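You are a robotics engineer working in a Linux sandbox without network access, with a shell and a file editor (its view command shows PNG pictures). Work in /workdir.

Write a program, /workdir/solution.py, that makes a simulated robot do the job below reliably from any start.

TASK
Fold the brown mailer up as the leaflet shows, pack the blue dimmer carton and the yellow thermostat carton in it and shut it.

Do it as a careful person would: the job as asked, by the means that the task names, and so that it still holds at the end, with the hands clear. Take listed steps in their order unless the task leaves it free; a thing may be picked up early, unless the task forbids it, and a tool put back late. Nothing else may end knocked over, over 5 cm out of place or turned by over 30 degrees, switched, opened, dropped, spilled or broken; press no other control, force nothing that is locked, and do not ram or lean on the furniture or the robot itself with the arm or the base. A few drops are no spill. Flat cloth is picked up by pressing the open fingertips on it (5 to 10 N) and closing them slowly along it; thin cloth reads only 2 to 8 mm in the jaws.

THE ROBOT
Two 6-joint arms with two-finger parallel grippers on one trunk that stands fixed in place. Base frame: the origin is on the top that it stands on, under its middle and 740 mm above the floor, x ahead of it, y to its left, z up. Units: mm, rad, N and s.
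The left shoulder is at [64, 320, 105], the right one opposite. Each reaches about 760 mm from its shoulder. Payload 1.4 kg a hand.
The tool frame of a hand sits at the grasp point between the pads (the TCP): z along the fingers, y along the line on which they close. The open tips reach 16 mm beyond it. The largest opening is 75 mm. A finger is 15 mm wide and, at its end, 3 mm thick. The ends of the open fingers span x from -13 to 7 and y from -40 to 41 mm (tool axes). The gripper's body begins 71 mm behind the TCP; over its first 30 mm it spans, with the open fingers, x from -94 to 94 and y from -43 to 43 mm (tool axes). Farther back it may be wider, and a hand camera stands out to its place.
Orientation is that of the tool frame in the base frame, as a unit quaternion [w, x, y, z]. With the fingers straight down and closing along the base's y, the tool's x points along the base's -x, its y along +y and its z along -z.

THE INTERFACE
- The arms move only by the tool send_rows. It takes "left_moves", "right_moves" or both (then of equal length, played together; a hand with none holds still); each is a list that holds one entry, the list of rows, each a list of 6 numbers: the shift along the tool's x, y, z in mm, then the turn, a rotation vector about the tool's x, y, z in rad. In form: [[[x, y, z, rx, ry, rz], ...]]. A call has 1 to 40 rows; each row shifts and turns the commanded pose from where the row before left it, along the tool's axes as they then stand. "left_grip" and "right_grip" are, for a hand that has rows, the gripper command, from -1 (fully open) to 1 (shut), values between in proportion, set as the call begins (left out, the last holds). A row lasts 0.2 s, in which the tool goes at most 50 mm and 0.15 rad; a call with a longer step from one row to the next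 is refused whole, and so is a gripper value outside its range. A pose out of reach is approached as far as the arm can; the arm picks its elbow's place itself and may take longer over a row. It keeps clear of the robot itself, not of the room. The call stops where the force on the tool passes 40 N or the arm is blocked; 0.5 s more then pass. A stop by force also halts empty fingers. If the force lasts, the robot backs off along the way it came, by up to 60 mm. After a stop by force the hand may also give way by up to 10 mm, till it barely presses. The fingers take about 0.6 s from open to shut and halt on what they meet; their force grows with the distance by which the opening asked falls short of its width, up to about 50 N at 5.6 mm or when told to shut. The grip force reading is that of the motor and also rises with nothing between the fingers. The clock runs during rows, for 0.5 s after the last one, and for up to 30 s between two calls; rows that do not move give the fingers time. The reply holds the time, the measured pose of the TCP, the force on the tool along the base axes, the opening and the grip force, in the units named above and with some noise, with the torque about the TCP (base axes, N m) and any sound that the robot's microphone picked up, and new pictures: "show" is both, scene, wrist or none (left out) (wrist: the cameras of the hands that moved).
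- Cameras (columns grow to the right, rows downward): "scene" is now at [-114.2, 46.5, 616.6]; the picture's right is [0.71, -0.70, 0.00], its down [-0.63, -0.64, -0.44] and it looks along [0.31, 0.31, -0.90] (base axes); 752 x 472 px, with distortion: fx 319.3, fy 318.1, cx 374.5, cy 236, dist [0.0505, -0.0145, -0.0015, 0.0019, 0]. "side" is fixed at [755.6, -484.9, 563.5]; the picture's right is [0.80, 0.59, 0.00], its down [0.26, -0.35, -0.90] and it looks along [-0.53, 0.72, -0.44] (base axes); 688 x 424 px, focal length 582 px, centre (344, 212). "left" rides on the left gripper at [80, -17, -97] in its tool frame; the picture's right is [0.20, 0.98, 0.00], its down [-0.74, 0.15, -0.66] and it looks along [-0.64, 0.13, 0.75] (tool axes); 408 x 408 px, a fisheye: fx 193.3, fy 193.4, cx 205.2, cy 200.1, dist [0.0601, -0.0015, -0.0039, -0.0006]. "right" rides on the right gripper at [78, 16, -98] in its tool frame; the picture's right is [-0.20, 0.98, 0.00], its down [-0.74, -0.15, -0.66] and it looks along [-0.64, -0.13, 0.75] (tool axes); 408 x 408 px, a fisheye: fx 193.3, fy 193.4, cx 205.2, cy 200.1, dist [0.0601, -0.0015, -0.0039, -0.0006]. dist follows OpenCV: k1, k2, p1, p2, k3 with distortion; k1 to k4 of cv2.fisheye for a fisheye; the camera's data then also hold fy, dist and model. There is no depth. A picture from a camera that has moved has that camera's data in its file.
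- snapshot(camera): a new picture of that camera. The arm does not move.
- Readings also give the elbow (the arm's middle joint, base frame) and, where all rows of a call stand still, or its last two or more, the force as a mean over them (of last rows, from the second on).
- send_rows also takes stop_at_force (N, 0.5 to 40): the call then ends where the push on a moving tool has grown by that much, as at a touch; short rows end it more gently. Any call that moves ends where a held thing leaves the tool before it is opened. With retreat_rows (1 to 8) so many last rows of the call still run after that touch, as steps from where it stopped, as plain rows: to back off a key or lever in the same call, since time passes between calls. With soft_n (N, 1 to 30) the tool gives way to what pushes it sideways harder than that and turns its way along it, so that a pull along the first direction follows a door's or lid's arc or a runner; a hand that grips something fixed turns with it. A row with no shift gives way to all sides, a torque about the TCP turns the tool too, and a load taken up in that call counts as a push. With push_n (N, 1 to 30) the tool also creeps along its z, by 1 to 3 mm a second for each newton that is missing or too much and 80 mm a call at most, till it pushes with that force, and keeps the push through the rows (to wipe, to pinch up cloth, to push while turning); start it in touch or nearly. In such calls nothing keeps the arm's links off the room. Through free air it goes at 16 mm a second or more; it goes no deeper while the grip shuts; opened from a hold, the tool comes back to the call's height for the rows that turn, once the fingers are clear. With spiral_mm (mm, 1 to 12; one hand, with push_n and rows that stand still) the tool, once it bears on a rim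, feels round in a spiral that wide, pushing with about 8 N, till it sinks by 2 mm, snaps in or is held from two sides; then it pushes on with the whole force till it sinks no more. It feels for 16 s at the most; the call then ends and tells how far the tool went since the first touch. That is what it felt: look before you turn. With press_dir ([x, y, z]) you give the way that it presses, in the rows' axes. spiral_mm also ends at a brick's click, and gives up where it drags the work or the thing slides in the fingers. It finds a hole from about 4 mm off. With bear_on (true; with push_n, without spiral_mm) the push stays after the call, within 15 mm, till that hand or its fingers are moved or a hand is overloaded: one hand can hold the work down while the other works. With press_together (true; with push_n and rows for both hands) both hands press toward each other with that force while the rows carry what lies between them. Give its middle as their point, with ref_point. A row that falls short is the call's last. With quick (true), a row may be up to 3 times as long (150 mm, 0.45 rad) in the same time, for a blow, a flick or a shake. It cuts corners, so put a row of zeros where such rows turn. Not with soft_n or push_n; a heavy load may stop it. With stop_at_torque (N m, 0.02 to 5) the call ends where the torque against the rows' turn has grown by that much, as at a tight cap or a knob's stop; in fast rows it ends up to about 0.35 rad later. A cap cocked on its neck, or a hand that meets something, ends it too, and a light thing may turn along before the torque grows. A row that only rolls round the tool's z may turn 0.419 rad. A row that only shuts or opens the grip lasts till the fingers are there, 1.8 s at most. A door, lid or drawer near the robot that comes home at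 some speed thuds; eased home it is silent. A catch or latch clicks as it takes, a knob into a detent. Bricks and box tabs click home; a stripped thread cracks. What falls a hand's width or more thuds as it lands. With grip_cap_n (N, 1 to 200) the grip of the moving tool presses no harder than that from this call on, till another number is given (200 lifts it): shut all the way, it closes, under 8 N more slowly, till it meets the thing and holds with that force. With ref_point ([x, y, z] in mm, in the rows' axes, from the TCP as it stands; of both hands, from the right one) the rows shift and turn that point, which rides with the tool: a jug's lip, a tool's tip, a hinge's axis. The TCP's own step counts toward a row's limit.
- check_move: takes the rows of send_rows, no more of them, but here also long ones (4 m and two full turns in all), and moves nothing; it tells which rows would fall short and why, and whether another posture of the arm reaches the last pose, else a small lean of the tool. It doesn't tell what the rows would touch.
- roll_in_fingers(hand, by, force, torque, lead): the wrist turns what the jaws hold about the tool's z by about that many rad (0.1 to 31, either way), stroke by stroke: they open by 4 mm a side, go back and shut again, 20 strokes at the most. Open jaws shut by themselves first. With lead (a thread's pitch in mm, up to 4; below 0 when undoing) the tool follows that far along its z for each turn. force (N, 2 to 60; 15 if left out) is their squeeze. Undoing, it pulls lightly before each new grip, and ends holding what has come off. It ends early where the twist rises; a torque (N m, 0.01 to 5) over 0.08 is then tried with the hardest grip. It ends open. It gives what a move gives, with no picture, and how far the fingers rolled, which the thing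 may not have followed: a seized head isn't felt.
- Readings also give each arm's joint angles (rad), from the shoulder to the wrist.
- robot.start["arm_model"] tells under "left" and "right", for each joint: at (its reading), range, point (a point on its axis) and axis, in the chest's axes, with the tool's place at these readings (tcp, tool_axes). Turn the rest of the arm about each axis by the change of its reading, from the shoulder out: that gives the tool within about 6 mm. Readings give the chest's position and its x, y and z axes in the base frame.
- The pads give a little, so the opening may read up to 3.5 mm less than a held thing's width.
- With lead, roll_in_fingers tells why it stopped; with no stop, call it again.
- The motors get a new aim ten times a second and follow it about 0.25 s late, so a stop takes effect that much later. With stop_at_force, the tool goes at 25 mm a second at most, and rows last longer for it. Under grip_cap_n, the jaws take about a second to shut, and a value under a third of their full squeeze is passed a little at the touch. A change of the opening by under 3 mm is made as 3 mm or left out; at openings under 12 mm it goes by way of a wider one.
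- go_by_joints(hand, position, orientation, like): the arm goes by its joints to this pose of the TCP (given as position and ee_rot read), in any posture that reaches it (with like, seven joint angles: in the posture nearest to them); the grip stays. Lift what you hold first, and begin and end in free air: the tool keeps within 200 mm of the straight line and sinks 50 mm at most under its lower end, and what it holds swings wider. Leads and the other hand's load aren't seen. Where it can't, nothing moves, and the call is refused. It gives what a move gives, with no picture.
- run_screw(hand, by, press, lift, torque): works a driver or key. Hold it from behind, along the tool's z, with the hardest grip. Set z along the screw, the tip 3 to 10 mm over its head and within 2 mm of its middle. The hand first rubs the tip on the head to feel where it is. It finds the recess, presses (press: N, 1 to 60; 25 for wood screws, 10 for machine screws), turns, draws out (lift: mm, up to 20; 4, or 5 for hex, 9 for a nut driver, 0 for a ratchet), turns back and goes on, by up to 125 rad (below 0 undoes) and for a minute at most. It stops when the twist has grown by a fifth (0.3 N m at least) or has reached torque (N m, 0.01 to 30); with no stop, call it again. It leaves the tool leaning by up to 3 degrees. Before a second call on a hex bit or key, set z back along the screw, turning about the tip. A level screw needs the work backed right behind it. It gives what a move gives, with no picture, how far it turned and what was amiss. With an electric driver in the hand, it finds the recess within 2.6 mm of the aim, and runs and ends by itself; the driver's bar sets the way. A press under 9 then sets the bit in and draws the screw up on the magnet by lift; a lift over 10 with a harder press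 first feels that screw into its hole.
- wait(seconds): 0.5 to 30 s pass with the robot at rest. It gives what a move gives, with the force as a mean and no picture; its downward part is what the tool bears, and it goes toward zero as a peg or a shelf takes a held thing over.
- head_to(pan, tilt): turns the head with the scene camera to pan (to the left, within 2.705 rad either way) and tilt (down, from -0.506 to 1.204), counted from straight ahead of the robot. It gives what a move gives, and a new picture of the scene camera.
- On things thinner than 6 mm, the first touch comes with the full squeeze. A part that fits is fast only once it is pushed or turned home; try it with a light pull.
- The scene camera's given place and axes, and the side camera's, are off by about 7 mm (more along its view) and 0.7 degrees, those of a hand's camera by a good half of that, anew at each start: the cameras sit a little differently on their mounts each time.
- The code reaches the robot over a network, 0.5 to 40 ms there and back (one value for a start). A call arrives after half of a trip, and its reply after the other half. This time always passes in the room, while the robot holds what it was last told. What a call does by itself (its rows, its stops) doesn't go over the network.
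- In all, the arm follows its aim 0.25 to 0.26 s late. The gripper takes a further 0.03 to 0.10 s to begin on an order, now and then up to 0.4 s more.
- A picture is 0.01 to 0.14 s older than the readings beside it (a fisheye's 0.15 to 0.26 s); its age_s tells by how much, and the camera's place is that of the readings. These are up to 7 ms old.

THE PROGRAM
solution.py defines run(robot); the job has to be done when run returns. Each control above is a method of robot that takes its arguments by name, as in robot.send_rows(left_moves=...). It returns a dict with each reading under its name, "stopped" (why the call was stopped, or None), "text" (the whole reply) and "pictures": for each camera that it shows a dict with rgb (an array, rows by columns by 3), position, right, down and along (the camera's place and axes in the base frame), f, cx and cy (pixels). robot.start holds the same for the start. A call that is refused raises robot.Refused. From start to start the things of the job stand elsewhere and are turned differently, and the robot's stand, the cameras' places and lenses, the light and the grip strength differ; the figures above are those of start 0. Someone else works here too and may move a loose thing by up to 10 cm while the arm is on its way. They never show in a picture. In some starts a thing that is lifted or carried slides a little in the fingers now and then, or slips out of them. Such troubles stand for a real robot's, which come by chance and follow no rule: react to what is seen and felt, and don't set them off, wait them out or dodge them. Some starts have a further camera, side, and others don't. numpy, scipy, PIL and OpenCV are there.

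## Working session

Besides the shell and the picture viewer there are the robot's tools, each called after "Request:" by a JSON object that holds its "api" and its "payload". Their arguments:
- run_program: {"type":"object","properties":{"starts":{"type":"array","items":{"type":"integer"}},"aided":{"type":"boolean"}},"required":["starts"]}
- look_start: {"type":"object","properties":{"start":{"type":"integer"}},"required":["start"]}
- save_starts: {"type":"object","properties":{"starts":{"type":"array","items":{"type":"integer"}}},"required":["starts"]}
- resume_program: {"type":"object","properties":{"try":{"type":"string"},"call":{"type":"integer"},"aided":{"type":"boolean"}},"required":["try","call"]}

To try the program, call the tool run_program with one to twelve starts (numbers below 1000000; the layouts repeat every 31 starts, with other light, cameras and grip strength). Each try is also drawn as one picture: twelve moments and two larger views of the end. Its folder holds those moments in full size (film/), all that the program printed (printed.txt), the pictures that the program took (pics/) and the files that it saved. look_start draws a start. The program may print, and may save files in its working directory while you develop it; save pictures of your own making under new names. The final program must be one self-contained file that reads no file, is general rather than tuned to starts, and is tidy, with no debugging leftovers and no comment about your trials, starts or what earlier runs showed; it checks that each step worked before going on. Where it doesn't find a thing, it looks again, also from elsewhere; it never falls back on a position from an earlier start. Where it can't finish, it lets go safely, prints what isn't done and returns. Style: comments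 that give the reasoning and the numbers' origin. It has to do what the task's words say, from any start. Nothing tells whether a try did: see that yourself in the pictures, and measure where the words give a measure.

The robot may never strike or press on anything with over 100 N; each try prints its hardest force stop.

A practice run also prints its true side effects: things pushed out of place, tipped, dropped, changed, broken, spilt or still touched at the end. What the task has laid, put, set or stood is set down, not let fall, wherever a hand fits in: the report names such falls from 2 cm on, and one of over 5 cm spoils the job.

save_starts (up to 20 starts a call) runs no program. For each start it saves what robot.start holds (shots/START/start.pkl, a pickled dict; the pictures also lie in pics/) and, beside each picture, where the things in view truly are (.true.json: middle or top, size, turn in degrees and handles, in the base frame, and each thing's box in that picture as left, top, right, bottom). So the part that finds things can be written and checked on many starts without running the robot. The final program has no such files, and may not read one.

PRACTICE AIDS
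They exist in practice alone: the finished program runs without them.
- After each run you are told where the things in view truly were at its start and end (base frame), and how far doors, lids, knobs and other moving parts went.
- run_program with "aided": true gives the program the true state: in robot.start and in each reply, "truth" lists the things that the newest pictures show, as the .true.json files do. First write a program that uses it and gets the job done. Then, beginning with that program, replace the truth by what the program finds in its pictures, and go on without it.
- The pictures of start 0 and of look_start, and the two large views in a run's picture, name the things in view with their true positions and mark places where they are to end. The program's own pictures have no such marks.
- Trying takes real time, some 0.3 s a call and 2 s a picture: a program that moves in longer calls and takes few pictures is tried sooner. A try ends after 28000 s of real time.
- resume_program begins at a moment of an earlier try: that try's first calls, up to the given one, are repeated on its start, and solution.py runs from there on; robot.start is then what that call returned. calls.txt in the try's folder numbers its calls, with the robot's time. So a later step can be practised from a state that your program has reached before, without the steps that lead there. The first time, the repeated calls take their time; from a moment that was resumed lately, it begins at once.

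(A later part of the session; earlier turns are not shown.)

```bash
cd /workdir; ls; wc -l src/*.py; cat src/i_lid.py
```

```text
__pycache__
b.sh
dev
o.sh
pics
runs
shots
solution.py
src
start0
tmp
  211 src/a_geom.py
   68 src/b2_model.py
  115 src/b_flat.py
  211 src/c_arm.py
   72 src/d_cal.py
   57 src/e_drag.py
  239 src/f_fold.py
  105 src/g_side.py
   38 src/h_pack.py
  129 src/i_lid.py
 1245 total


# ------------------------------------------------------------------ the lid

def on_lid(panel, x, y, z=MID, wing=0, **angles):
    """A point of the flat blank, and the turn of its panel, once the box stands and the lid's creases are at `angles`."""
    R, t = panel_frames({'back': 89, 'wing+': wing, **angles})[panel]
    return R @ vec(x, y, z) + t, R


def from_the_side(slant):
    """Tool axes, on the flat blank, of jaws that come in along X; by `slant` they point toward the box."""
    return rot_z(slant * RAD) @ vec([0, 0, -1], [-1, 0, 0], [0, 1, 0])


def together(hands, *waypoints, opening=None, **options):
    """Take both hands through the same waypoints, mirrored; a list gives each hand its own."""
    if opening is not None:
        options['grip'] = {hand.arm: opening for hand in hands}
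    hands[0].body.move({hand.arm: [hand.pose(*(w[k] if isinstance(w, list) else w)) for w in waypoints]
                        for k, hand in enumerate(hands)}, **options)


def on_wing(wing, x=104):
    point, R = on_lid('wing+', x, 178 + (x - 104) * .33, wing=wing)
    return point, R @ from_the_side(18)


def take_wings(*hands):
    for hand in hands:
        hand.reach(*on_wing(0, 165), 55)
        hand.go(on_wing(0), step=15)
        hand.grip(*on_wing(0), 'wing')


def crease_tuck(hand):
    """Twist the tuck over from the side. It is left half open: only its spring against the front wall keeps the lid shut."""
    def gripped(angle, x=54):
        point, R = on_lid('tuck', x, 263, tuck=angle)
        return point, R @ from_the_side(2)

    hand.reach(*gripped(0, 102), 60)
    hand.go(gripped(0), step=15)
    hand.grip(*gripped(0), 'tuck')
    hand.go(*((*gripped(a), -3 * UP) for a in np.linspace(0, 108, 5)), step=10, rest=25)
    hand.body.note('twisted')
    hand.go(*(gripped(a) for a in (85, 65)), step=10)
    hand.go(gripped(65), opening=36, rest=2)
    hand.go(gripped(65, 100))
    hand.mailer.angles['tuck'] = 65


def fold_wings(hands):
    """Fold each wing flat on to the lid, from where it springs back to square. The other hand holds the box."""
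    def astride(x, ahead, push=0):
        point, R = on_lid('lid', x, 178, MID + ahead)
        return point, R @ from_the_side(12), vec(-push, 0, -1)

    body = hands[0].body
    for hand in hands:
        hand.go(*((*on_wing(a), -1.5 * UP) for a in (30, 60, 85, 110, 85, 58)), step=12)
        hand.go(on_wing(56), opening=30, rest=2)
        hand.go(on_wing(56, 160), (vec(150, 10, 135), on_wing(25)[1]), astride(140, 5)[:2], step=18, rest=0)
        body.note('released')
        for x, ahead, opening, push in ((110, 5, 50, 0), (85, 5, 50, 3), (65, 5, 50, 4), (50, 8, 36, 4), (45, 6, 20, 2), (45, 1.5, 0, 0)):
            hand.go(astride(x, ahead, push), opening=opening, step=8, rest=2)
        body.note('pinched')
    body.robot.wait(seconds=5)
    together(hands, astride(45, 8), opening=36, rest=2)
    together(hands, astride(70, 5), astride(125, 5), step=12)
    body.note('wings done')
    hands[0].mailer.angles.update({'wing+': 95, 'wing-': 95})


def lower_lid(hand):
    """Break the lid's crease, which takes the wings inside the walls. The fingers' straight edge lies across the lid's
    corner and slides on it, so that the push is too steep to shift the box."""
    across = (62, 140, -40, 0)

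    def on_corner(lid, above=0):
        R = tool(*across[:3])
        return on_lid('lid', 20, 236.2, 0, lid=lid)[0] + (15 + lid / 4) * R[:, 2] - 6 * R[:, 0] + above * UP, across

    hand.reach(*on_corner(0, 25))
    hand.go(*((*on_corner(lid), vec(0, -.4, -1) * force) for lid, force in ((3, 3), (15, 5), (26, 5), (36, 4), (46, 3))), step=8)
    hand.body.note('lid 46')
    hand.go((*on_corner(54), vec(0, 0, -2)), step=8, rest=25)
    hand.body.note('lid 54')
    hand.go(on_corner(45, 10), on_corner(33, 30), step=10)


def tuck_in(hand, stop):
    """Straddle the corner of lid and tuck. The front finger bends the tuck till it clears the front wall, the rear one
    brings the lid down. The box is too light to bend the tuck against, so the other hand stands behind it."""
    def wedge(lid, tuck, radius, push=0, above=0):
        front, rear = on_lid('tuck', 5, 236.2 + radius, 0, lid=lid, tuck=tuck)[0], on_lid('lid', 5, 201, 0, lid=lid)[0]
        R = rot([np.arctan2(*(rear - front)[:0:-1]), 0, 0]) @ tool(45, 180, 0)
        return ((front + rear) / 2 - 6 * R[:, 0] - above * R[:, 2], R, vec(0, push, 0)), np.linalg.norm(front - rear)

    behind, leaning = vec(-5, 64, 46), rot([-12 * RAD, 0, 0]) @ tool(40, 180, 0)
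    stop.reach(behind + vec(20, 25, 25), leaning)
    stop.go((behind, leaning), step=10)
    lid, tuck = hand.mailer.angles['lid'], hand.mailer.angles['tuck']
    (point, R, _), width = wedge(lid, tuck, 44, above=30)
    hand.reach(point, R, width)
    hand.go(wedge(lid, tuck, 44)[0], wedge(lid + 5, tuck + 3, 44, .5)[0], step=8)
    hand.body.note('seated')
    for lid, tuck, radius, push in ((42, 82, 43, 1.5), (47, 100, 41, 2.5), (52, 117, 39, 3), (61, 117, 37, 3), (70, 113, 34, 2.5)):
        waypoint, width = wedge(lid, tuck, radius, push)
        together((hand, stop), [waypoint, (behind, leaning, vec(0, -push, 0))], grip={hand.arm: width}, step=6, rest=2)
        hand.body.note(f'wedge {lid} {tuck} {hand.miss(*waypoint[:2])}')
    hand.body.robot.wait(seconds=4)
    together((hand, stop), [wedge(70, 113, 34, above=4)[0], (behind + vec(0, 5, 0), leaning)], grip={hand.arm: 54}, step=8)
    together((hand, stop), [wedge(70, 113, 34, above=60)[0], (behind + vec(60, 25, 60), leaning)], step=12)


def press_shut(hand):
    """Press the lid home and hold it till its crease has set."""
    upright = (10, 160, -60, 0)

    def on_top(lid, force=0, above=0):
        return on_lid('lid', 5, 215, -2, lid=lid)[0] + above * UP, upright, -force * UP

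    lid = hand.mailer.angles['lid']
    hand.reach(*on_top(lid, above=25)[:2])
    hand.go(on_top(lid), on_top(82, 6), on_top(90, 12), step=6, rest=30)
    hand.body.note('pressed')
    hand.go(on_top(90), on_top(90, above=10), step=3, rest=0)
    hand.go(on_top(90, above=55))
```

```bash
cd /workdir; cat dev/x8.py; cat b.sh o.sh; cat tmp/reh.py; cat dev/common.py
```

```text
def ex(r):
    b=resume(r); L,R=b.arms; b.cams=['side']; real=type(r._r).__name__!='Fake'; b.who='lr'
    if not real: b.M.angles={}
    b.M.angles.update(back=89,front=89,lid=34,tuck=62,**{k+s:90 for k in('outer','top','inner','front ear','back ear','wing') for s in '+-'})
    H=[Hand(b,R,b.M,1),Hand(b,L,b.M,-1)]
    tuck_in(*H); b.note('free'); b.mark()
    if not real: b.M.angles.update(lid=68,tuck=104)
    if b.M.angles['lid']>60: press_shut(H[0])
    r.wait(seconds=10); b.note('end'); b.mark()
run=main(ex)
#!/bin/bash
# b.sh EXPERIMENT [state.pkl] : dev build
cd /workdir; cat src/*.py dev/harness.py dev/common.py > solution.py
[ -n "$2" ] && python3 -c "print('STATE='+repr(open('$2','rb').read()))" >> solution.py
cat dev/$1.py >> solution.py; python3 -m py_compile solution.py
#!/bin/bash
cd /workdir; d=$(ls -d runs/* | tail -1); echo "== $d"; cat $d/out.txt
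import sys,pickle,numpy as np
sys.path.insert(0,'/workdir'); import os; os.chdir('/workdir/tmp')
import solution as S
from solution import *
class R0: start=pickle.load(open('../shots/8/start.pkl','rb'))
b=Body(R0)
def box(x,y=0,yaw=-90,**a):
    M=Mailer((x,y,yaw*RAD)); M.angles.update(back=89,front=89,**{k+s:90 for k in('outer','top','inner','front ear','back ear') for s in '+-'}); M.angles.update(a); return M
Rehearsal.robot=type("W",(),dict(wait=lambda *a,**k:0))()
def rehearse(f,M):
    h=Rehearsal(b); L,R=b.arms; f(h,M,Hand(h,R,M,1),Hand(h,L,M,-1)); return round(h.room,2),h.tightest[0].name,(rot_z(-M.pose[2])@(h.tightest[1][0]-placed(M.pose,[0,0,0]))).round()
def parks(b): return {a:(vec(230,-a.side*400,110),tool(10,-a.side*30,180)) for a in b.arms}
def park(b,*arms):
    for a in arms or b.arms: b.travel(a,parks(b)[a],75)
def survey_poses(arm,pose,count):
    mid=placed(pose,[0,30,0]); out=[]
    for dx,dy,z,tilt,turn,cam in [(50,0,100,10,0,0),(20,70,70,30,-50,40),(80,-50,80,25,70,70),(60,60,100,15,60,-10),(0,-40,60,35,-20,20),(90,10,60,20,-80,80)][:count]:
        p=vec(np.clip(mid[0],200,260)+dx,arm.side*np.clip(arm.side*mid[1]+dy,-260,80),z)
        az=np.arctan2(*(p-arm.shoulder)[1::-1])/RAD
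        for extra in range(0,60,10):
            T=tool(tilt+extra/2,az+arm.side*turn*(1-extra/60),180+arm.side*cam*(1-extra/60))
            if arm.solve((p,T))[1]>.1: out.append((p,T)); break
    return out
def prepare(r,goal):
    b=r.body=Body(r); L,R=b.arms
    park(b)
    S=Survey(b); S.poses.append(r.pose())
    def scene(): return View(b.take(r.head_to(pan=0.,tilt=1.15))['pictures']['scene'])
    def rp(): P(L.offset/([RAD]*6+[1]*3),R.offset/([RAD]*6+[1]*3),S.head_shift,(S.poses[-1]-r.pose())*[1,1,1/RAD])
    P('scene',S.add(scene()))
    for a in b.arms:
        P(a.name,S.survey(a,survey_poses(a,S.poses[-1],3))); park(b,a); rp()
    for k in range(7):
        m=r.pose(); turn=wrap(goal[2]-m[2]); d=np.linalg.norm(placed(goal,PIVOT)-placed(m,PIVOT))
        if abs(turn)<4*RAD and d<15: break
        for u in (1,.7,.5,.35,.25):
            sub=between(m,goal,u); pl=plan_stroke(b,m,sub,lambda p:p[0]<380)
            if pl: break
        stroke(b,pl); scene(); P('stroke',u,sub*[1,1,1/RAD],r.pose()*[1,1,1/RAD],[(rot_z(-m[2])@(p[0][0]-placed(m,[0,0,0]))).round() for p in pl.values()],L.offset[8].round(1),R.offset[8].round(1))
    park(b)
    v=scene(); S.poses.append(r.pose()); P('scene',S.add(v))
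    for a in b.arms:
        P(a.name,S.survey(a,survey_poses(a,S.poses[-1],3))); park(b,a); rp()
    return b,S
def dump(r,b,S=None):
    st=dict(n=r.n,M=r.M,arms=[(a.offset,a.mount,a.command) for a in b.arms],head=S.head_shift if S else getattr(b,'head_shift',None),m=S.poses[-1] if S else b.m)
    pickle.dump(st,open(f'state{r.n}.pkl','wb')); P('STATE',r.n)
def restore(r):
    st=pickle.loads(STATE); s=dict(r.start); s['pictures']={h:dict(rgb=np.zeros((9,9,3),np.uint8),dist=[0]*5,f=1,cx=0,cy=0,right=[1,0,0],down=[0,1,0],along=[0,0,1],position=[0,0,0]) for h in('left','right')}
    r.start=s; b=r.body=Body(r); r.n=st['n']; r.M=st['M']; b.head_shift=st['head']; b.m=st['m']
    for a,(o,m,c) in zip(b.arms,st['arms']): a.offset,a.mount,a.command=o,m,c
    return b

def at(m,point,tilt,toward,camera):
    return placed(m,point), rot_z(m[2])@tool(tilt,toward,camera)
def lower(pose,width):
    """pose whose lower fingertip (middle of its end) is at pose's point"""
    p,R=pose; y=R[:,1]*np.sign(R[2,1]); return p+y*(width/2+1.5)-R[:,0]*1,R
def shots(b,*cams):
    for c in cams: b.robot.snapshot(camera=c)
def pit(pose,a): return pose[0],pose[1]@rot([0,-a*RAD,0])
def _note(b,tag,*cams):
    r=b.robot; shots(b,'scene',*(cams or getattr(b,'cams',()))); r.rep(tag,*[a for a in b.arms if a.name[0] in getattr(b,'who','lr')])
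Body.note=_note
if 'Rehearsal' in globals(): Rehearsal.note=lambda *a:None
def goto(b,goal,tol=8):
    r=b.robot
    for k in range(7):
        m=r.pose(); turn=wrap(goal[2]-m[2]); d=np.linalg.norm(placed(goal,PIVOT)-placed(m,PIVOT))
        if abs(turn)<3*RAD and d<tol: break
        for u in (1.15,.7,.5,.35,.25):
            sub=between(m,goal,u); pl=plan_stroke(b,m,sub,lambda p:p[0]<360)
            if pl: break
        stroke(b,pl); park(b); shots(b,'scene'); P('stroke',u,sub*[1,1,1/RAD],r.pose()*[1,1,1/RAD])
        if not hasattr(r._r,'snapshot') or type(r._r).__name__=='Fake': break
    b.m=r.pose()

def truth_angles(r):
    out={}
    for n,v in r.T.items():
        if 'now' not in v: continue
        w=n.split(); sd={'right':'+','left':'-'}.get(w[0],''); k=' '.join(w[1:] if sd else w)
        k={'front wall':'front','back wall':'back','tuck flap':'tuck','outer wall':'outer','wall top':'top','inner wall':'inner','lid wing':'wing'}.get(k,k)
        out[k+sd]=v['now']
    return out
def see(b):
    r=b.robot; shots(b,'scene'); b.M.pose=r.pose(); b.M.angles.update(truth_angles(r)); b.m=r.pose()
def resume(r):
    b=restore(r); b.M=Mailer(b.m); b.things=[b.M]; b.cams=['side']; see(b); return b
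def _mark(b):
    r=b.robot
    if type(r._r).__name__!='Fake': see(b)
    dump(r,b)
Body.mark=_mark
Rehearsal.mark=lambda *a:None
```

```bash
cd /workdir; cat src/a_geom.py src/b2_model.py src/b_flat.py
```

```text
import cv2
import numpy as np
from scipy.ndimage import map_coordinates
from scipy.optimize import least_squares
from scipy.spatial.distance import cdist

RAD = np.pi / 180
UP = np.array([0., 0., 1.])


class Trouble(Exception):
    """A step could not be done; the text says which."""


# ------------------------------------------------------------------ geometry

def vec(*a):
    return np.array(a, float)


def unit(v):
    return np.asarray(v, float) / np.linalg.norm(v)


def rot(w):
    return cv2.Rodrigues(np.array(w, float))[0]


def rot_z(a):
    return rot([0, 0, a])


def rotvec(R):
    v = vec(R[2, 1] - R[1, 2], R[0, 2] - R[2, 0], R[1, 0] - R[0, 1]) / 2
    s, c = np.linalg.norm(v), (np.trace(R) - 1) / 2
    if c < -.9:
        return cv2.Rodrigues(R)[0][:, 0]
    return v * (np.arctan2(s, c) / s if s > 1e-9 else 1)


def from_quat(q):
    v = np.array(q[1:], float)
    return rot(unit(v) * 2 * np.arctan2(np.linalg.norm(v), q[0]))


def wrap(a):
    return (a + np.pi) % (2 * np.pi) - np.pi


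def sind(a):
    return np.sin(np.asarray(a) * RAD)


def cosd(a):
    return np.cos(np.asarray(a) * RAD)


def tool(tilt, toward, camera):
    """Tool axes: the fingers lean by `tilt` from straight down so that their tips lead in the
    direction `toward`; the camera side (tool x) faces `camera`. All three are in degrees."""
    upright = rot_z(camera * RAD) @ np.diag([1., -1., -1.])
    return rot(vec(sind(toward), -cosd(toward), 0) * tilt * RAD) @ upright


# ------------------------------------------------------------------ the arms' kinematics
# Link lengths and ranges are those of robot.start["arm_model"]. The wrist axes are such that
# the inverse has a closed form, so every row can be checked before it is sent.

JOINT_LOW = vec(-2.583, -1.536, .035, -1.536, -1.536, -2.059)
JOINT_HIGH = vec(3.019, 2.059, 3.054, 1.536, 1.536, 2.059)
JOINT_STIFFNESS = vec(80, 80, 80, 10, 10, 10) * 1e3      # N mm per rad, from sag under known pushes
WRIST_TO_TCP = vec(44, 0, 166.3)
TIP = vec(0, 0, 16)                      # middle of the fingertips, in tool axes


def forward(q, shoulder):
    a, b, c = np.cumsum(q[1:4])
    r = 20 + 264 * np.sin(a) + 245 * np.sin(b) - 60 * np.cos(b) + 74 * np.sin(c)
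    z = 264 * np.cos(a) + 245 * np.cos(b) + 60 * np.sin(b) + 74 * np.cos(c)
    R = rot_z(q[0]) @ rot([0, c, 0]) @ rot([q[4], 0, 0]) @ rot_z(q[5])
    return shoulder + vec(r * np.cos(q[0]), r * np.sin(q[0]), z) + R @ WRIST_TO_TCP, R


def inverse(p, R, shoulder):
    """Joint angles for a TCP pose, and how far the arm is from being stretched out (100 mm as one)."""
    w = p - R @ WRIST_TO_TCP - shoulder
    q1 = np.arctan2(w[1], w[0])
    m = rot_z(-q1) @ R
    c = np.arctan2(m[0, 2], m[2, 2]) % (2 * np.pi)
    r, z = np.hypot(w[0], w[1]) - 20 - 74 * np.sin(c), w[2] - 74 * np.cos(c)
    fore, d = np.hypot(245, 60), np.hypot(r, z)
    e = np.arccos(np.clip((d * d - 264 ** 2 - fore ** 2) / (2 * 264 * fore), -1, 1))
    a = np.arctan2(r, z) - np.arctan2(fore * np.sin(e), 264 + fore * np.cos(e))
    q3 = e + np.arctan2(60, 245)
    q = vec(q1, a, q3, c - a - q3, -np.arcsin(np.clip(m[1, 2], -1, 1)), np.arctan2(m[1, 0], m[1, 1]))
    return q, (510 - d) / 100


def to_segment(points, a, b):
    u = np.clip((points - a) @ (b - a) / ((b - a) @ (b - a)), 0, 1)
    return np.linalg.norm(points - a - u[:, None] * (b - a), axis=1)


# Balls round the hand's camera, rack ends, fingertips and wrist (tool axes, radius); their sizes and
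# those of the robot's foot, upper arm and mast are fitted to what check_move refuses.
HAND_BALLS = vec([88, 0, -108, 20], [17, 0, -112, 20], [-79, 50, -72, 15], [-79, -50, -72, 15], [0, 35, -15, 24],
                 [0, -35, -15, 24], [-60, 0, -157, 40])


def body_gap(q, shoulder):
    """How far (mm) the hand is from its own arm and from the head's mast."""
    p, R = forward(q, shoulder)
    balls, out = HAND_BALLS[:, :3] @ R.T + p, vec(np.cos(q[0]), np.sin(q[0]), 0)
    pivot = shoulder + 20 * out
    elbow = pivot + 264 * (np.sin(q[1]) * out + np.cos(q[1]) * UP)
    rods = ((shoulder - 105 * UP, pivot, 54), (pivot, elbow, 45), (vec(25, 0, 0), vec(-181, 0, 612), 35))
    return min((to_segment(balls, a, b) - HAND_BALLS[:, 3]).min() - radius for a, b, radius in rods)


def arm_balls(q, shoulder, opening):
    """Balls (x, y, z, radius) that wrap the whole arm: fingers, the plate that they run on, motor, camera, links."""
    p, R = forward(q, shoulder)
    w, camera = opening / 2, -17 * np.sign(shoulder[1])
    half = vec([0, w + 1, 9, 7], [-7, w + 3, -8, 12], [-14, w + 5, -32, 18], [-10, w + 8, -56, 18], [-48, w + 5, -50, 16],
               [-80, 33, -82, 18], [-44, 33, -84, 18], [-8, 33, -84, 18], [-78, 10, -72, 18])
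    hand = np.vstack([np.stack([half, half * [1, -1, 1, 1]], 1).reshape(-1, 4), [-44, 0, -120, 32], [-44, 0, -162, 34],
                      [10, camera * .4, -118, 12], [35, camera * .6, -114, 12], [60, camera * .8, -110, 12],
                      [86, camera, -104, 17]])
    out = vec(np.cos(q[0]), np.sin(q[0]), 0)
    upper, fore, last = (np.sin(a) * out + np.cos(a) * UP for a in np.cumsum(q[1:4]))
    wrist = p - R @ WRIST_TO_TCP
    links = [wrist - 74 * last - u * fore for u in np.linspace(0, 245, 8)] + [wrist + 58 * np.cross(last, np.cross(UP, out))]
    links += [shoulder + 20 * out + u * upper for u in np.linspace(0, 264, 7)]
    return np.vstack([np.c_[hand[:, :3] @ R.T + p, hand[:, 3]], np.c_[links, np.repeat([36, 45], [8, 8])]])


def gap_between(a, b):
    return (cdist(a[:, :3], b[:, :3]) - a[:, 3:] - b[:, 3]).min()


# ------------------------------------------------------------------ cameras

class View:
    """A picture with its lens and the best known place of its camera."""

    def __init__(self, picture):
        self.rgb = picture['rgb']
        self.fisheye = picture.get('model') == 'fisheye'
        self.dist = picture.get('dist', [0] * 5)
        self.focal = vec(picture['f'], picture.get('fy', picture['f']))
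        self.centre = vec(picture['cx'], picture['cy'])
        u, _, v = np.linalg.svd(np.array([picture[k] for k in ('right', 'down', 'along')]).T)
        self.R, self.t = u @ v, np.array(picture['position'], float)
        self.smooth = cv2.GaussianBlur(self.rgb.astype(np.float32), (0, 0), .7)

    def project(self, points, shift=None):
        """Pixels of points; far outside the picture for those that the lens cannot see."""
        R, t = (self.R, self.t) if shift is None else self.shifted(shift)
        c, d = (np.asarray(points, float) - t) @ R, self.dist
        if self.fisheye:
            r = np.hypot(c[..., 0], c[..., 1]) + 1e-9
            angle = np.arctan2(r, c[..., 2])
            a2 = angle * angle
            k = angle * (1 + a2 * (d[0] + a2 * (d[1] + a2 * (d[2] + a2 * d[3])))) / r
            x, y, seen = c[..., 0] * k, c[..., 1] * k, angle < 1.3
        else:
            z = np.maximum(c[..., 2], 1e-3)
            x, y = c[..., 0] / z, c[..., 1] / z
            r2 = x * x + y * y
            k, seen = 1 + r2 * (d[0] + r2 * (d[1] + r2 * d[4])), r2 < 2.6
            x, y = (x * k + 2 * d[2] * x * y + d[3] * (r2 + 2 * x * x),
                    y * k + d[2] * (r2 + 2 * y * y) + 2 * d[3] * x * y)
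        return np.where(seen[..., None], np.stack([x, y], -1) * self.focal + self.centre, -1e4)

    def shifted(self, shift):
        """The camera's pose after a small move: three mm, then three turns as mm at 200 mm."""
        return rot(shift[3:] / 200) @ self.R, self.t + shift[:3]

    def move(self, shift):
        self.R, self.t = self.shifted(shift)

    def jacobian(self, points, normals):
        """How far the points' pixels go along `normals` for each part of a small camera move."""
        uv = self.project(points)
        return np.array([((self.project(points, e) - uv) * normals).sum(1) for e in np.eye(6) * .01]).T / .01

    def across(self, points, tangents, outward):
        """Pixels of edge points and the edge's normals in the picture, pointing outward."""
        uv = self.project(points)
        along = self.project(points + tangents) - uv
        n = np.c_[along[:, 1], -along[:, 0]]
        n /= np.linalg.norm(n, axis=1)[:, None] + 1e-9
        return uv, n * np.sign(((self.project(points + outward) - uv) * n).sum(1))[:, None]


def sample(image, uv, outside=0.):
    return map_coordinates(image, [uv[..., 1], uv[..., 0]], order=1, cval=outside)


def profiles(image, uv, normals, reach, outside=0.):
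    """The image across each edge point, at every half pixel up to `reach`."""
    s = np.arange(-reach, reach + .01, .5)
    return s, sample(image, uv[:, None] + normals[:, None] * s[:, None], outside)


def peaks(s, strength, least):
    """Where each profile's edge strength peaks (the centroid of the peak), and whether it does."""
    k, top = strength.argmax(1), strength.max(1)
    w = np.clip(strength - top[:, None] / 2, 0, None) * (abs(np.arange(len(s)) - k[:, None]) < 4)
    return (w * s).sum(1) / (w.sum(1) + 1e-9), (top > least) & (k > 0) & (k < len(s) - 1)


# ------------------------------------------------------------------ the hinged mailer

def mirrored(half):
    return half + [(-x, y) for x, y in half[::-1]]


def panel_table():
    """name: (parent, a point of the crease, direction away from it, outline), all on the flat blank.
    Side panels are named with + or - for their side."""
    ear = [(90, 63), (145, 64.5), (145, 103.5), (119.5, 117.3), (90, 119.5)]
    table = {'floor': (None, (0, 0), (0, 1), mirrored([(93.3, -59), (93.3, 59)])),
             'front': ('floor', (0, -59), (0, -1), mirrored([(90, -121.3), (90, -59)])),
             'back': ('floor', (0, 59), (0, 1), mirrored([(90, 59), (90, 122)])),
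             'lid': ('back', (0, 122), (0, 1), mirrored([(82.2, 122), (82.2, 236.2)])),
             'tuck': ('lid', (0, 236.2), (0, 1), mirrored([(77, 236.2), (77, 270), (74, 281), (66, 289), (55, 291.5)]))}
    for s, side in ((1, '+'), (-1, '-')):
        for name, parent, x, outline in (
                ('front ear', 'front', 90, [(x, -y) for x, y in ear]), ('back ear', 'back', 90, ear),
                ('outer', 'floor', 93.3, [(93.3, -60), (156.3, -60), (156.3, 60), (93.3, 60)]),
                ('top', 'outer' + side, 156.3, [(156.3, -58), (163.1, -56), (163.1, 56), (156.3, 58)]),
                ('inner', 'top' + side, 163.1, [(163.1, -56), (223, -53), (223, 53), (163.1, 56)]),
                ('wing', 'lid', 82.2, [(82.2, 124), (100, 129), (116, 143.5), (128, 160), (135.5, 173), (135.5, 208),
                                       (82.2, 227.3)])):
            table[name + side] = (parent, (s * x, 0), (s, 0), [(s * x, y) for x, y in outline])
    return table


PANELS = panel_table()
MID = 1.5                                # the creases lie in the middle of the card


def panel_frames(angles):
    """For each panel the turn and shift that take its flat points to mailer axes; angles in degrees."""
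    frames = {None: (np.eye(3), np.zeros(3))}
    for name, (parent, point, away, _) in PANELS.items():
        (R, t), point = frames[parent], vec(*point, MID)
        fold = rot(vec(away[1], -away[0], 0) * angles.get(name, 0) * RAD)
        frames[name] = (R @ fold, t + R @ (point - fold @ point))
    return frames


def on_panel(angles, name, x, y, z=MID):
    R, t = panel_frames(angles)[name]
    return R @ vec(x, y, z) + t


def panel_cloud(outline, spacing=14):
    """Points all over a flat panel."""
    corners = np.array(outline, np.float32)
    (x0, y0), (x1, y1) = corners.min(0), corners.max(0)
    grid = [(x, y) for x in np.linspace(x0, x1, int((x1 - x0) / spacing) + 2)
            for y in np.linspace(y0, y1, int((y1 - y0) / spacing) + 2)]
    return np.array([(x, y, MID) for x, y in grid if cv2.pointPolygonTest(corners, (float(x), float(y)), True) > -4])


CLOUDS = {name: panel_cloud(panel[3]) for name, panel in PANELS.items()}


class Mailer:
    """What is known of the mailer: its pose (x, y, yaw) and its creases' angles in degrees."""

    def __init__(self, pose, angles=None):
        self.pose, self.angles = np.array(pose, float), dict(angles or {})

    def cloud(self):
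        frames = panel_frames(self.angles)
        return placed(self.pose, np.vstack([points @ frames[name][0].T + frames[name][1] for name, points in CLOUDS.items()]))

# ------------------------------------------------------------------ the flat blank
# Mailer axes: origin under the middle of the floor panel, X along the front wall, Y toward the
# lid. Sizes (mm) are measured on the blank; the card is 3 mm thick.

# Free edges of the +X half; None breaks the line at slits and tabs, which show badly.
OUTLINE = [(10, -121.3), (90, -121.3), None, (91, -119.5), (119.5, -117.3), (145, -103.5), (145, -64.5), None,
           (147, -60), (156, -60), None, (163, -56), (223, -53), (223, -42), None, (223, -18), (223, 18), None,
           (223, 42), (223, 53), (163, 56), None, (156, 60), (147, 60), None, (145, 64.5), (145, 103.5),
           (119.5, 117.3), None, (100, 129), (116, 143.5), (128, 160), (135.5, 173), (135.5, 208), (83, 227), None,
           (77, 238), (77, 270), (74, 281), (66, 289), (55, 291.5), (0, 291.5)]
SLOTS = [(84.2, 18), (84.2, 43), (89.3, 43), (89.3, 18), (84.2, 18), None,
         (84.2, -43), (84.2, -18), (89.3, -18), (89.3, -43), (84.2, -43)]


def edge_points(line, spacing=4):
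    """Points and outward normals along a line of the +X half and its mirror image."""
    out = []
    for a, b in zip(line, line[1:]):
        if a and b:
            a, b = vec(*a, 0), vec(*b, 0)
            n = max(1, int(np.linalg.norm(b - a) / spacing))
            out += [np.r_[a + (b - a) * (i + .5) / n, np.cross(unit(b - a), UP)] for i in range(n)]
    out = np.vstack([out, np.array(out) * [-1, 1, 1, -1, 1, 1]])
    return out[:, :3], out[:, 3:]


RIM, WITH_SLOTS = edge_points(OUTLINE), edge_points(OUTLINE + [None] + SLOTS)


def placed(pose, points):
    """Base-frame places of points given in mailer axes; pose is (x, y, yaw)."""
    return np.asarray(points, float) @ rot_z(pose[2]).T + vec(pose[0], pose[1], 0)


def redness(view):
    """log(R/G): above 0.1 on card, below -0.06 on the green top, whatever the shade."""
    return np.log((view.smooth[..., 0] + 6) / (view.smooth[..., 1] + 6))


def cardness(view):
    """+1 on card, -1 on the green top, 0 on whatever else may hide either."""
    red, (r, g, b) = redness(view), np.moveaxis(view.smooth + 6, 2, 0)
    return ((red > .1) & (red < .5) & (g > b * 1.05) & (g > 35)) * 1. - ((red < -.06) & (g > b) & (g > 35))


def outline_probes(depth):
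    """Points (mailer axes) `depth` inside and outside the blank's outline, and +1 or -1 for each."""
    points, out = RIM[0][::2], RIM[1][::2]
    return np.vstack([points - out * depth, points + out * depth]), np.repeat([1., -1.], len(points))


def aim_camera(view, pose):
    """Turn a hand's camera, which may be read 10 degrees wrong, to where the blank's outline matches best."""
    card, (points, signs) = cv2.GaussianBlur(cardness(view), (0, 0), 2), outline_probes(7)
    points, span = placed(pose, points), np.arange(-12, 13, 1.5)
    turns = [np.r_[0, 0, 0, view.R @ vec(a, b, c) * RAD * 200] for a in span for b in span for c in (-6, -3, 0, 3, 6)]
    view.move(max(turns, key=lambda turn: sample(card, view.project(points, turn)) @ signs))


def fit_camera(view, pose, reaches=(12, 7, 4, 3, 2.5)):
    """Move a view's camera till the flat blank at `pose` lies on its outline in the picture.
    Gives the information matrix of that camera pose, or None where too little shows."""
    red, turn = redness(view), rot_z(pose[2])
    for reach in reaches:
        flat, out = RIM if reach > 5 else WITH_SLOTS
        points, out = placed(pose, flat), out @ turn.T
        points[:, 2] = np.where(((view.t - points) * out).sum(1) > 0, 0, 3)   # near edges show their foot
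        uv, n = view.across(points, np.cross(UP, out), out)
        s, v = profiles(red, uv, n, reach + 2)
        lit = profiles(view.smooth[..., 1], uv, n, reach + 2)[1] > 30
        step = (v[:, 2:-6] - v[:, 6:-2]) * (v[:, :-8] > .1) * (v[:, 8:] < -.06) * lit[:, 8:]
        d, ok = peaks(s[4:-4], step, .1)
        if ok.sum() < 40:
            return None
        points, n, goal = points[ok], n[ok], (uv + n * d[:, None])[ok]
        for _ in range(4):
            miss, J = ((view.project(points) - goal) * n).sum(1), view.jacobian(points, n)
            w = 1 / (1 + (miss / (reach / 4)) ** 2)
            info = J.T @ (J * w[:, None])
            view.move(-np.linalg.solve(info + np.eye(6) * 1e-3, J.T @ (w * miss)))
    return info if (abs(miss) < 1).sum() > 60 and np.median(abs(miss)) < .5 else None


def finger_edges():
    """Points, tangents and outward normals (tool axes) of the open fingers' outline as their camera sees it."""
    outer, inner = np.arange(12., -47, -2), np.arange(12., -23, -2)
    lines = [(np.c_[0 * outer + 6, np.interp(outer, [-48, -12, 13], [59.1, 44.15, 39.7]), outer], 1),
             (np.c_[np.interp(inner, [-24, -8, 0, 6, 13], [-35.1, -23.9, -18.4, -13, -6.7]), 0 * inner + 37.5, inner], -1)]
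    half = np.vstack([np.c_[p, np.gradient(p, axis=0), np.tile([0, out, 0], (len(p), 1))] for p, out in lines])
    both = np.vstack([half, half * np.tile([1, -1, 1], 3)])
    return both[:, :3], both[:, 3:6], both[:, 6:]


def fit_mount(views, R, t):
    """A hand camera's true pose in tool axes, from where the open fingers show in its pictures.
    The given pose (R, t) is off by some 3.5 mm and 0.3 degrees, which sets the weights."""
    view, (points, tangents, out) = views[0], finger_edges()
    grey = np.max([v.smooth.mean(2) for v in views], 0)      # only the fingers are dark in all
    kept, view.R, view.t = (view.R, view.t), R, t
    total, prior = np.zeros(6), np.diag(vec(7, 7, 7, 1.7, 1.7, 1.7) ** -2.)
    for reach in (14, 10, 7, 5, 4, 3, 2.5, 2.5):
        uv, n = view.across(points, tangents, out)
        s, v = profiles(grey, uv, n, reach + 1)
        d, ok = peaks(s[2:-2], (v[:, 4:] - v[:, :-4]) * (v[:, :-4] < 100), 14)
        goal = uv + n * d[:, None]
        for _ in range(3):
            miss, J = ((view.project(points) - goal) * n).sum(1), view.jacobian(points, n)
            w = ok / (1 + (miss / (reach / 5)) ** 2) / 6
            shift = -np.linalg.solve(J.T @ (J * w[:, None]) + prior, J.T @ (w * miss) + prior @ total)
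            total += shift
            view.move(shift)
    mount, (view.R, view.t) = (view.R, view.t), kept
    return mount if (ok & (abs(miss) < 1)).mean() > .6 else (R, t)
```

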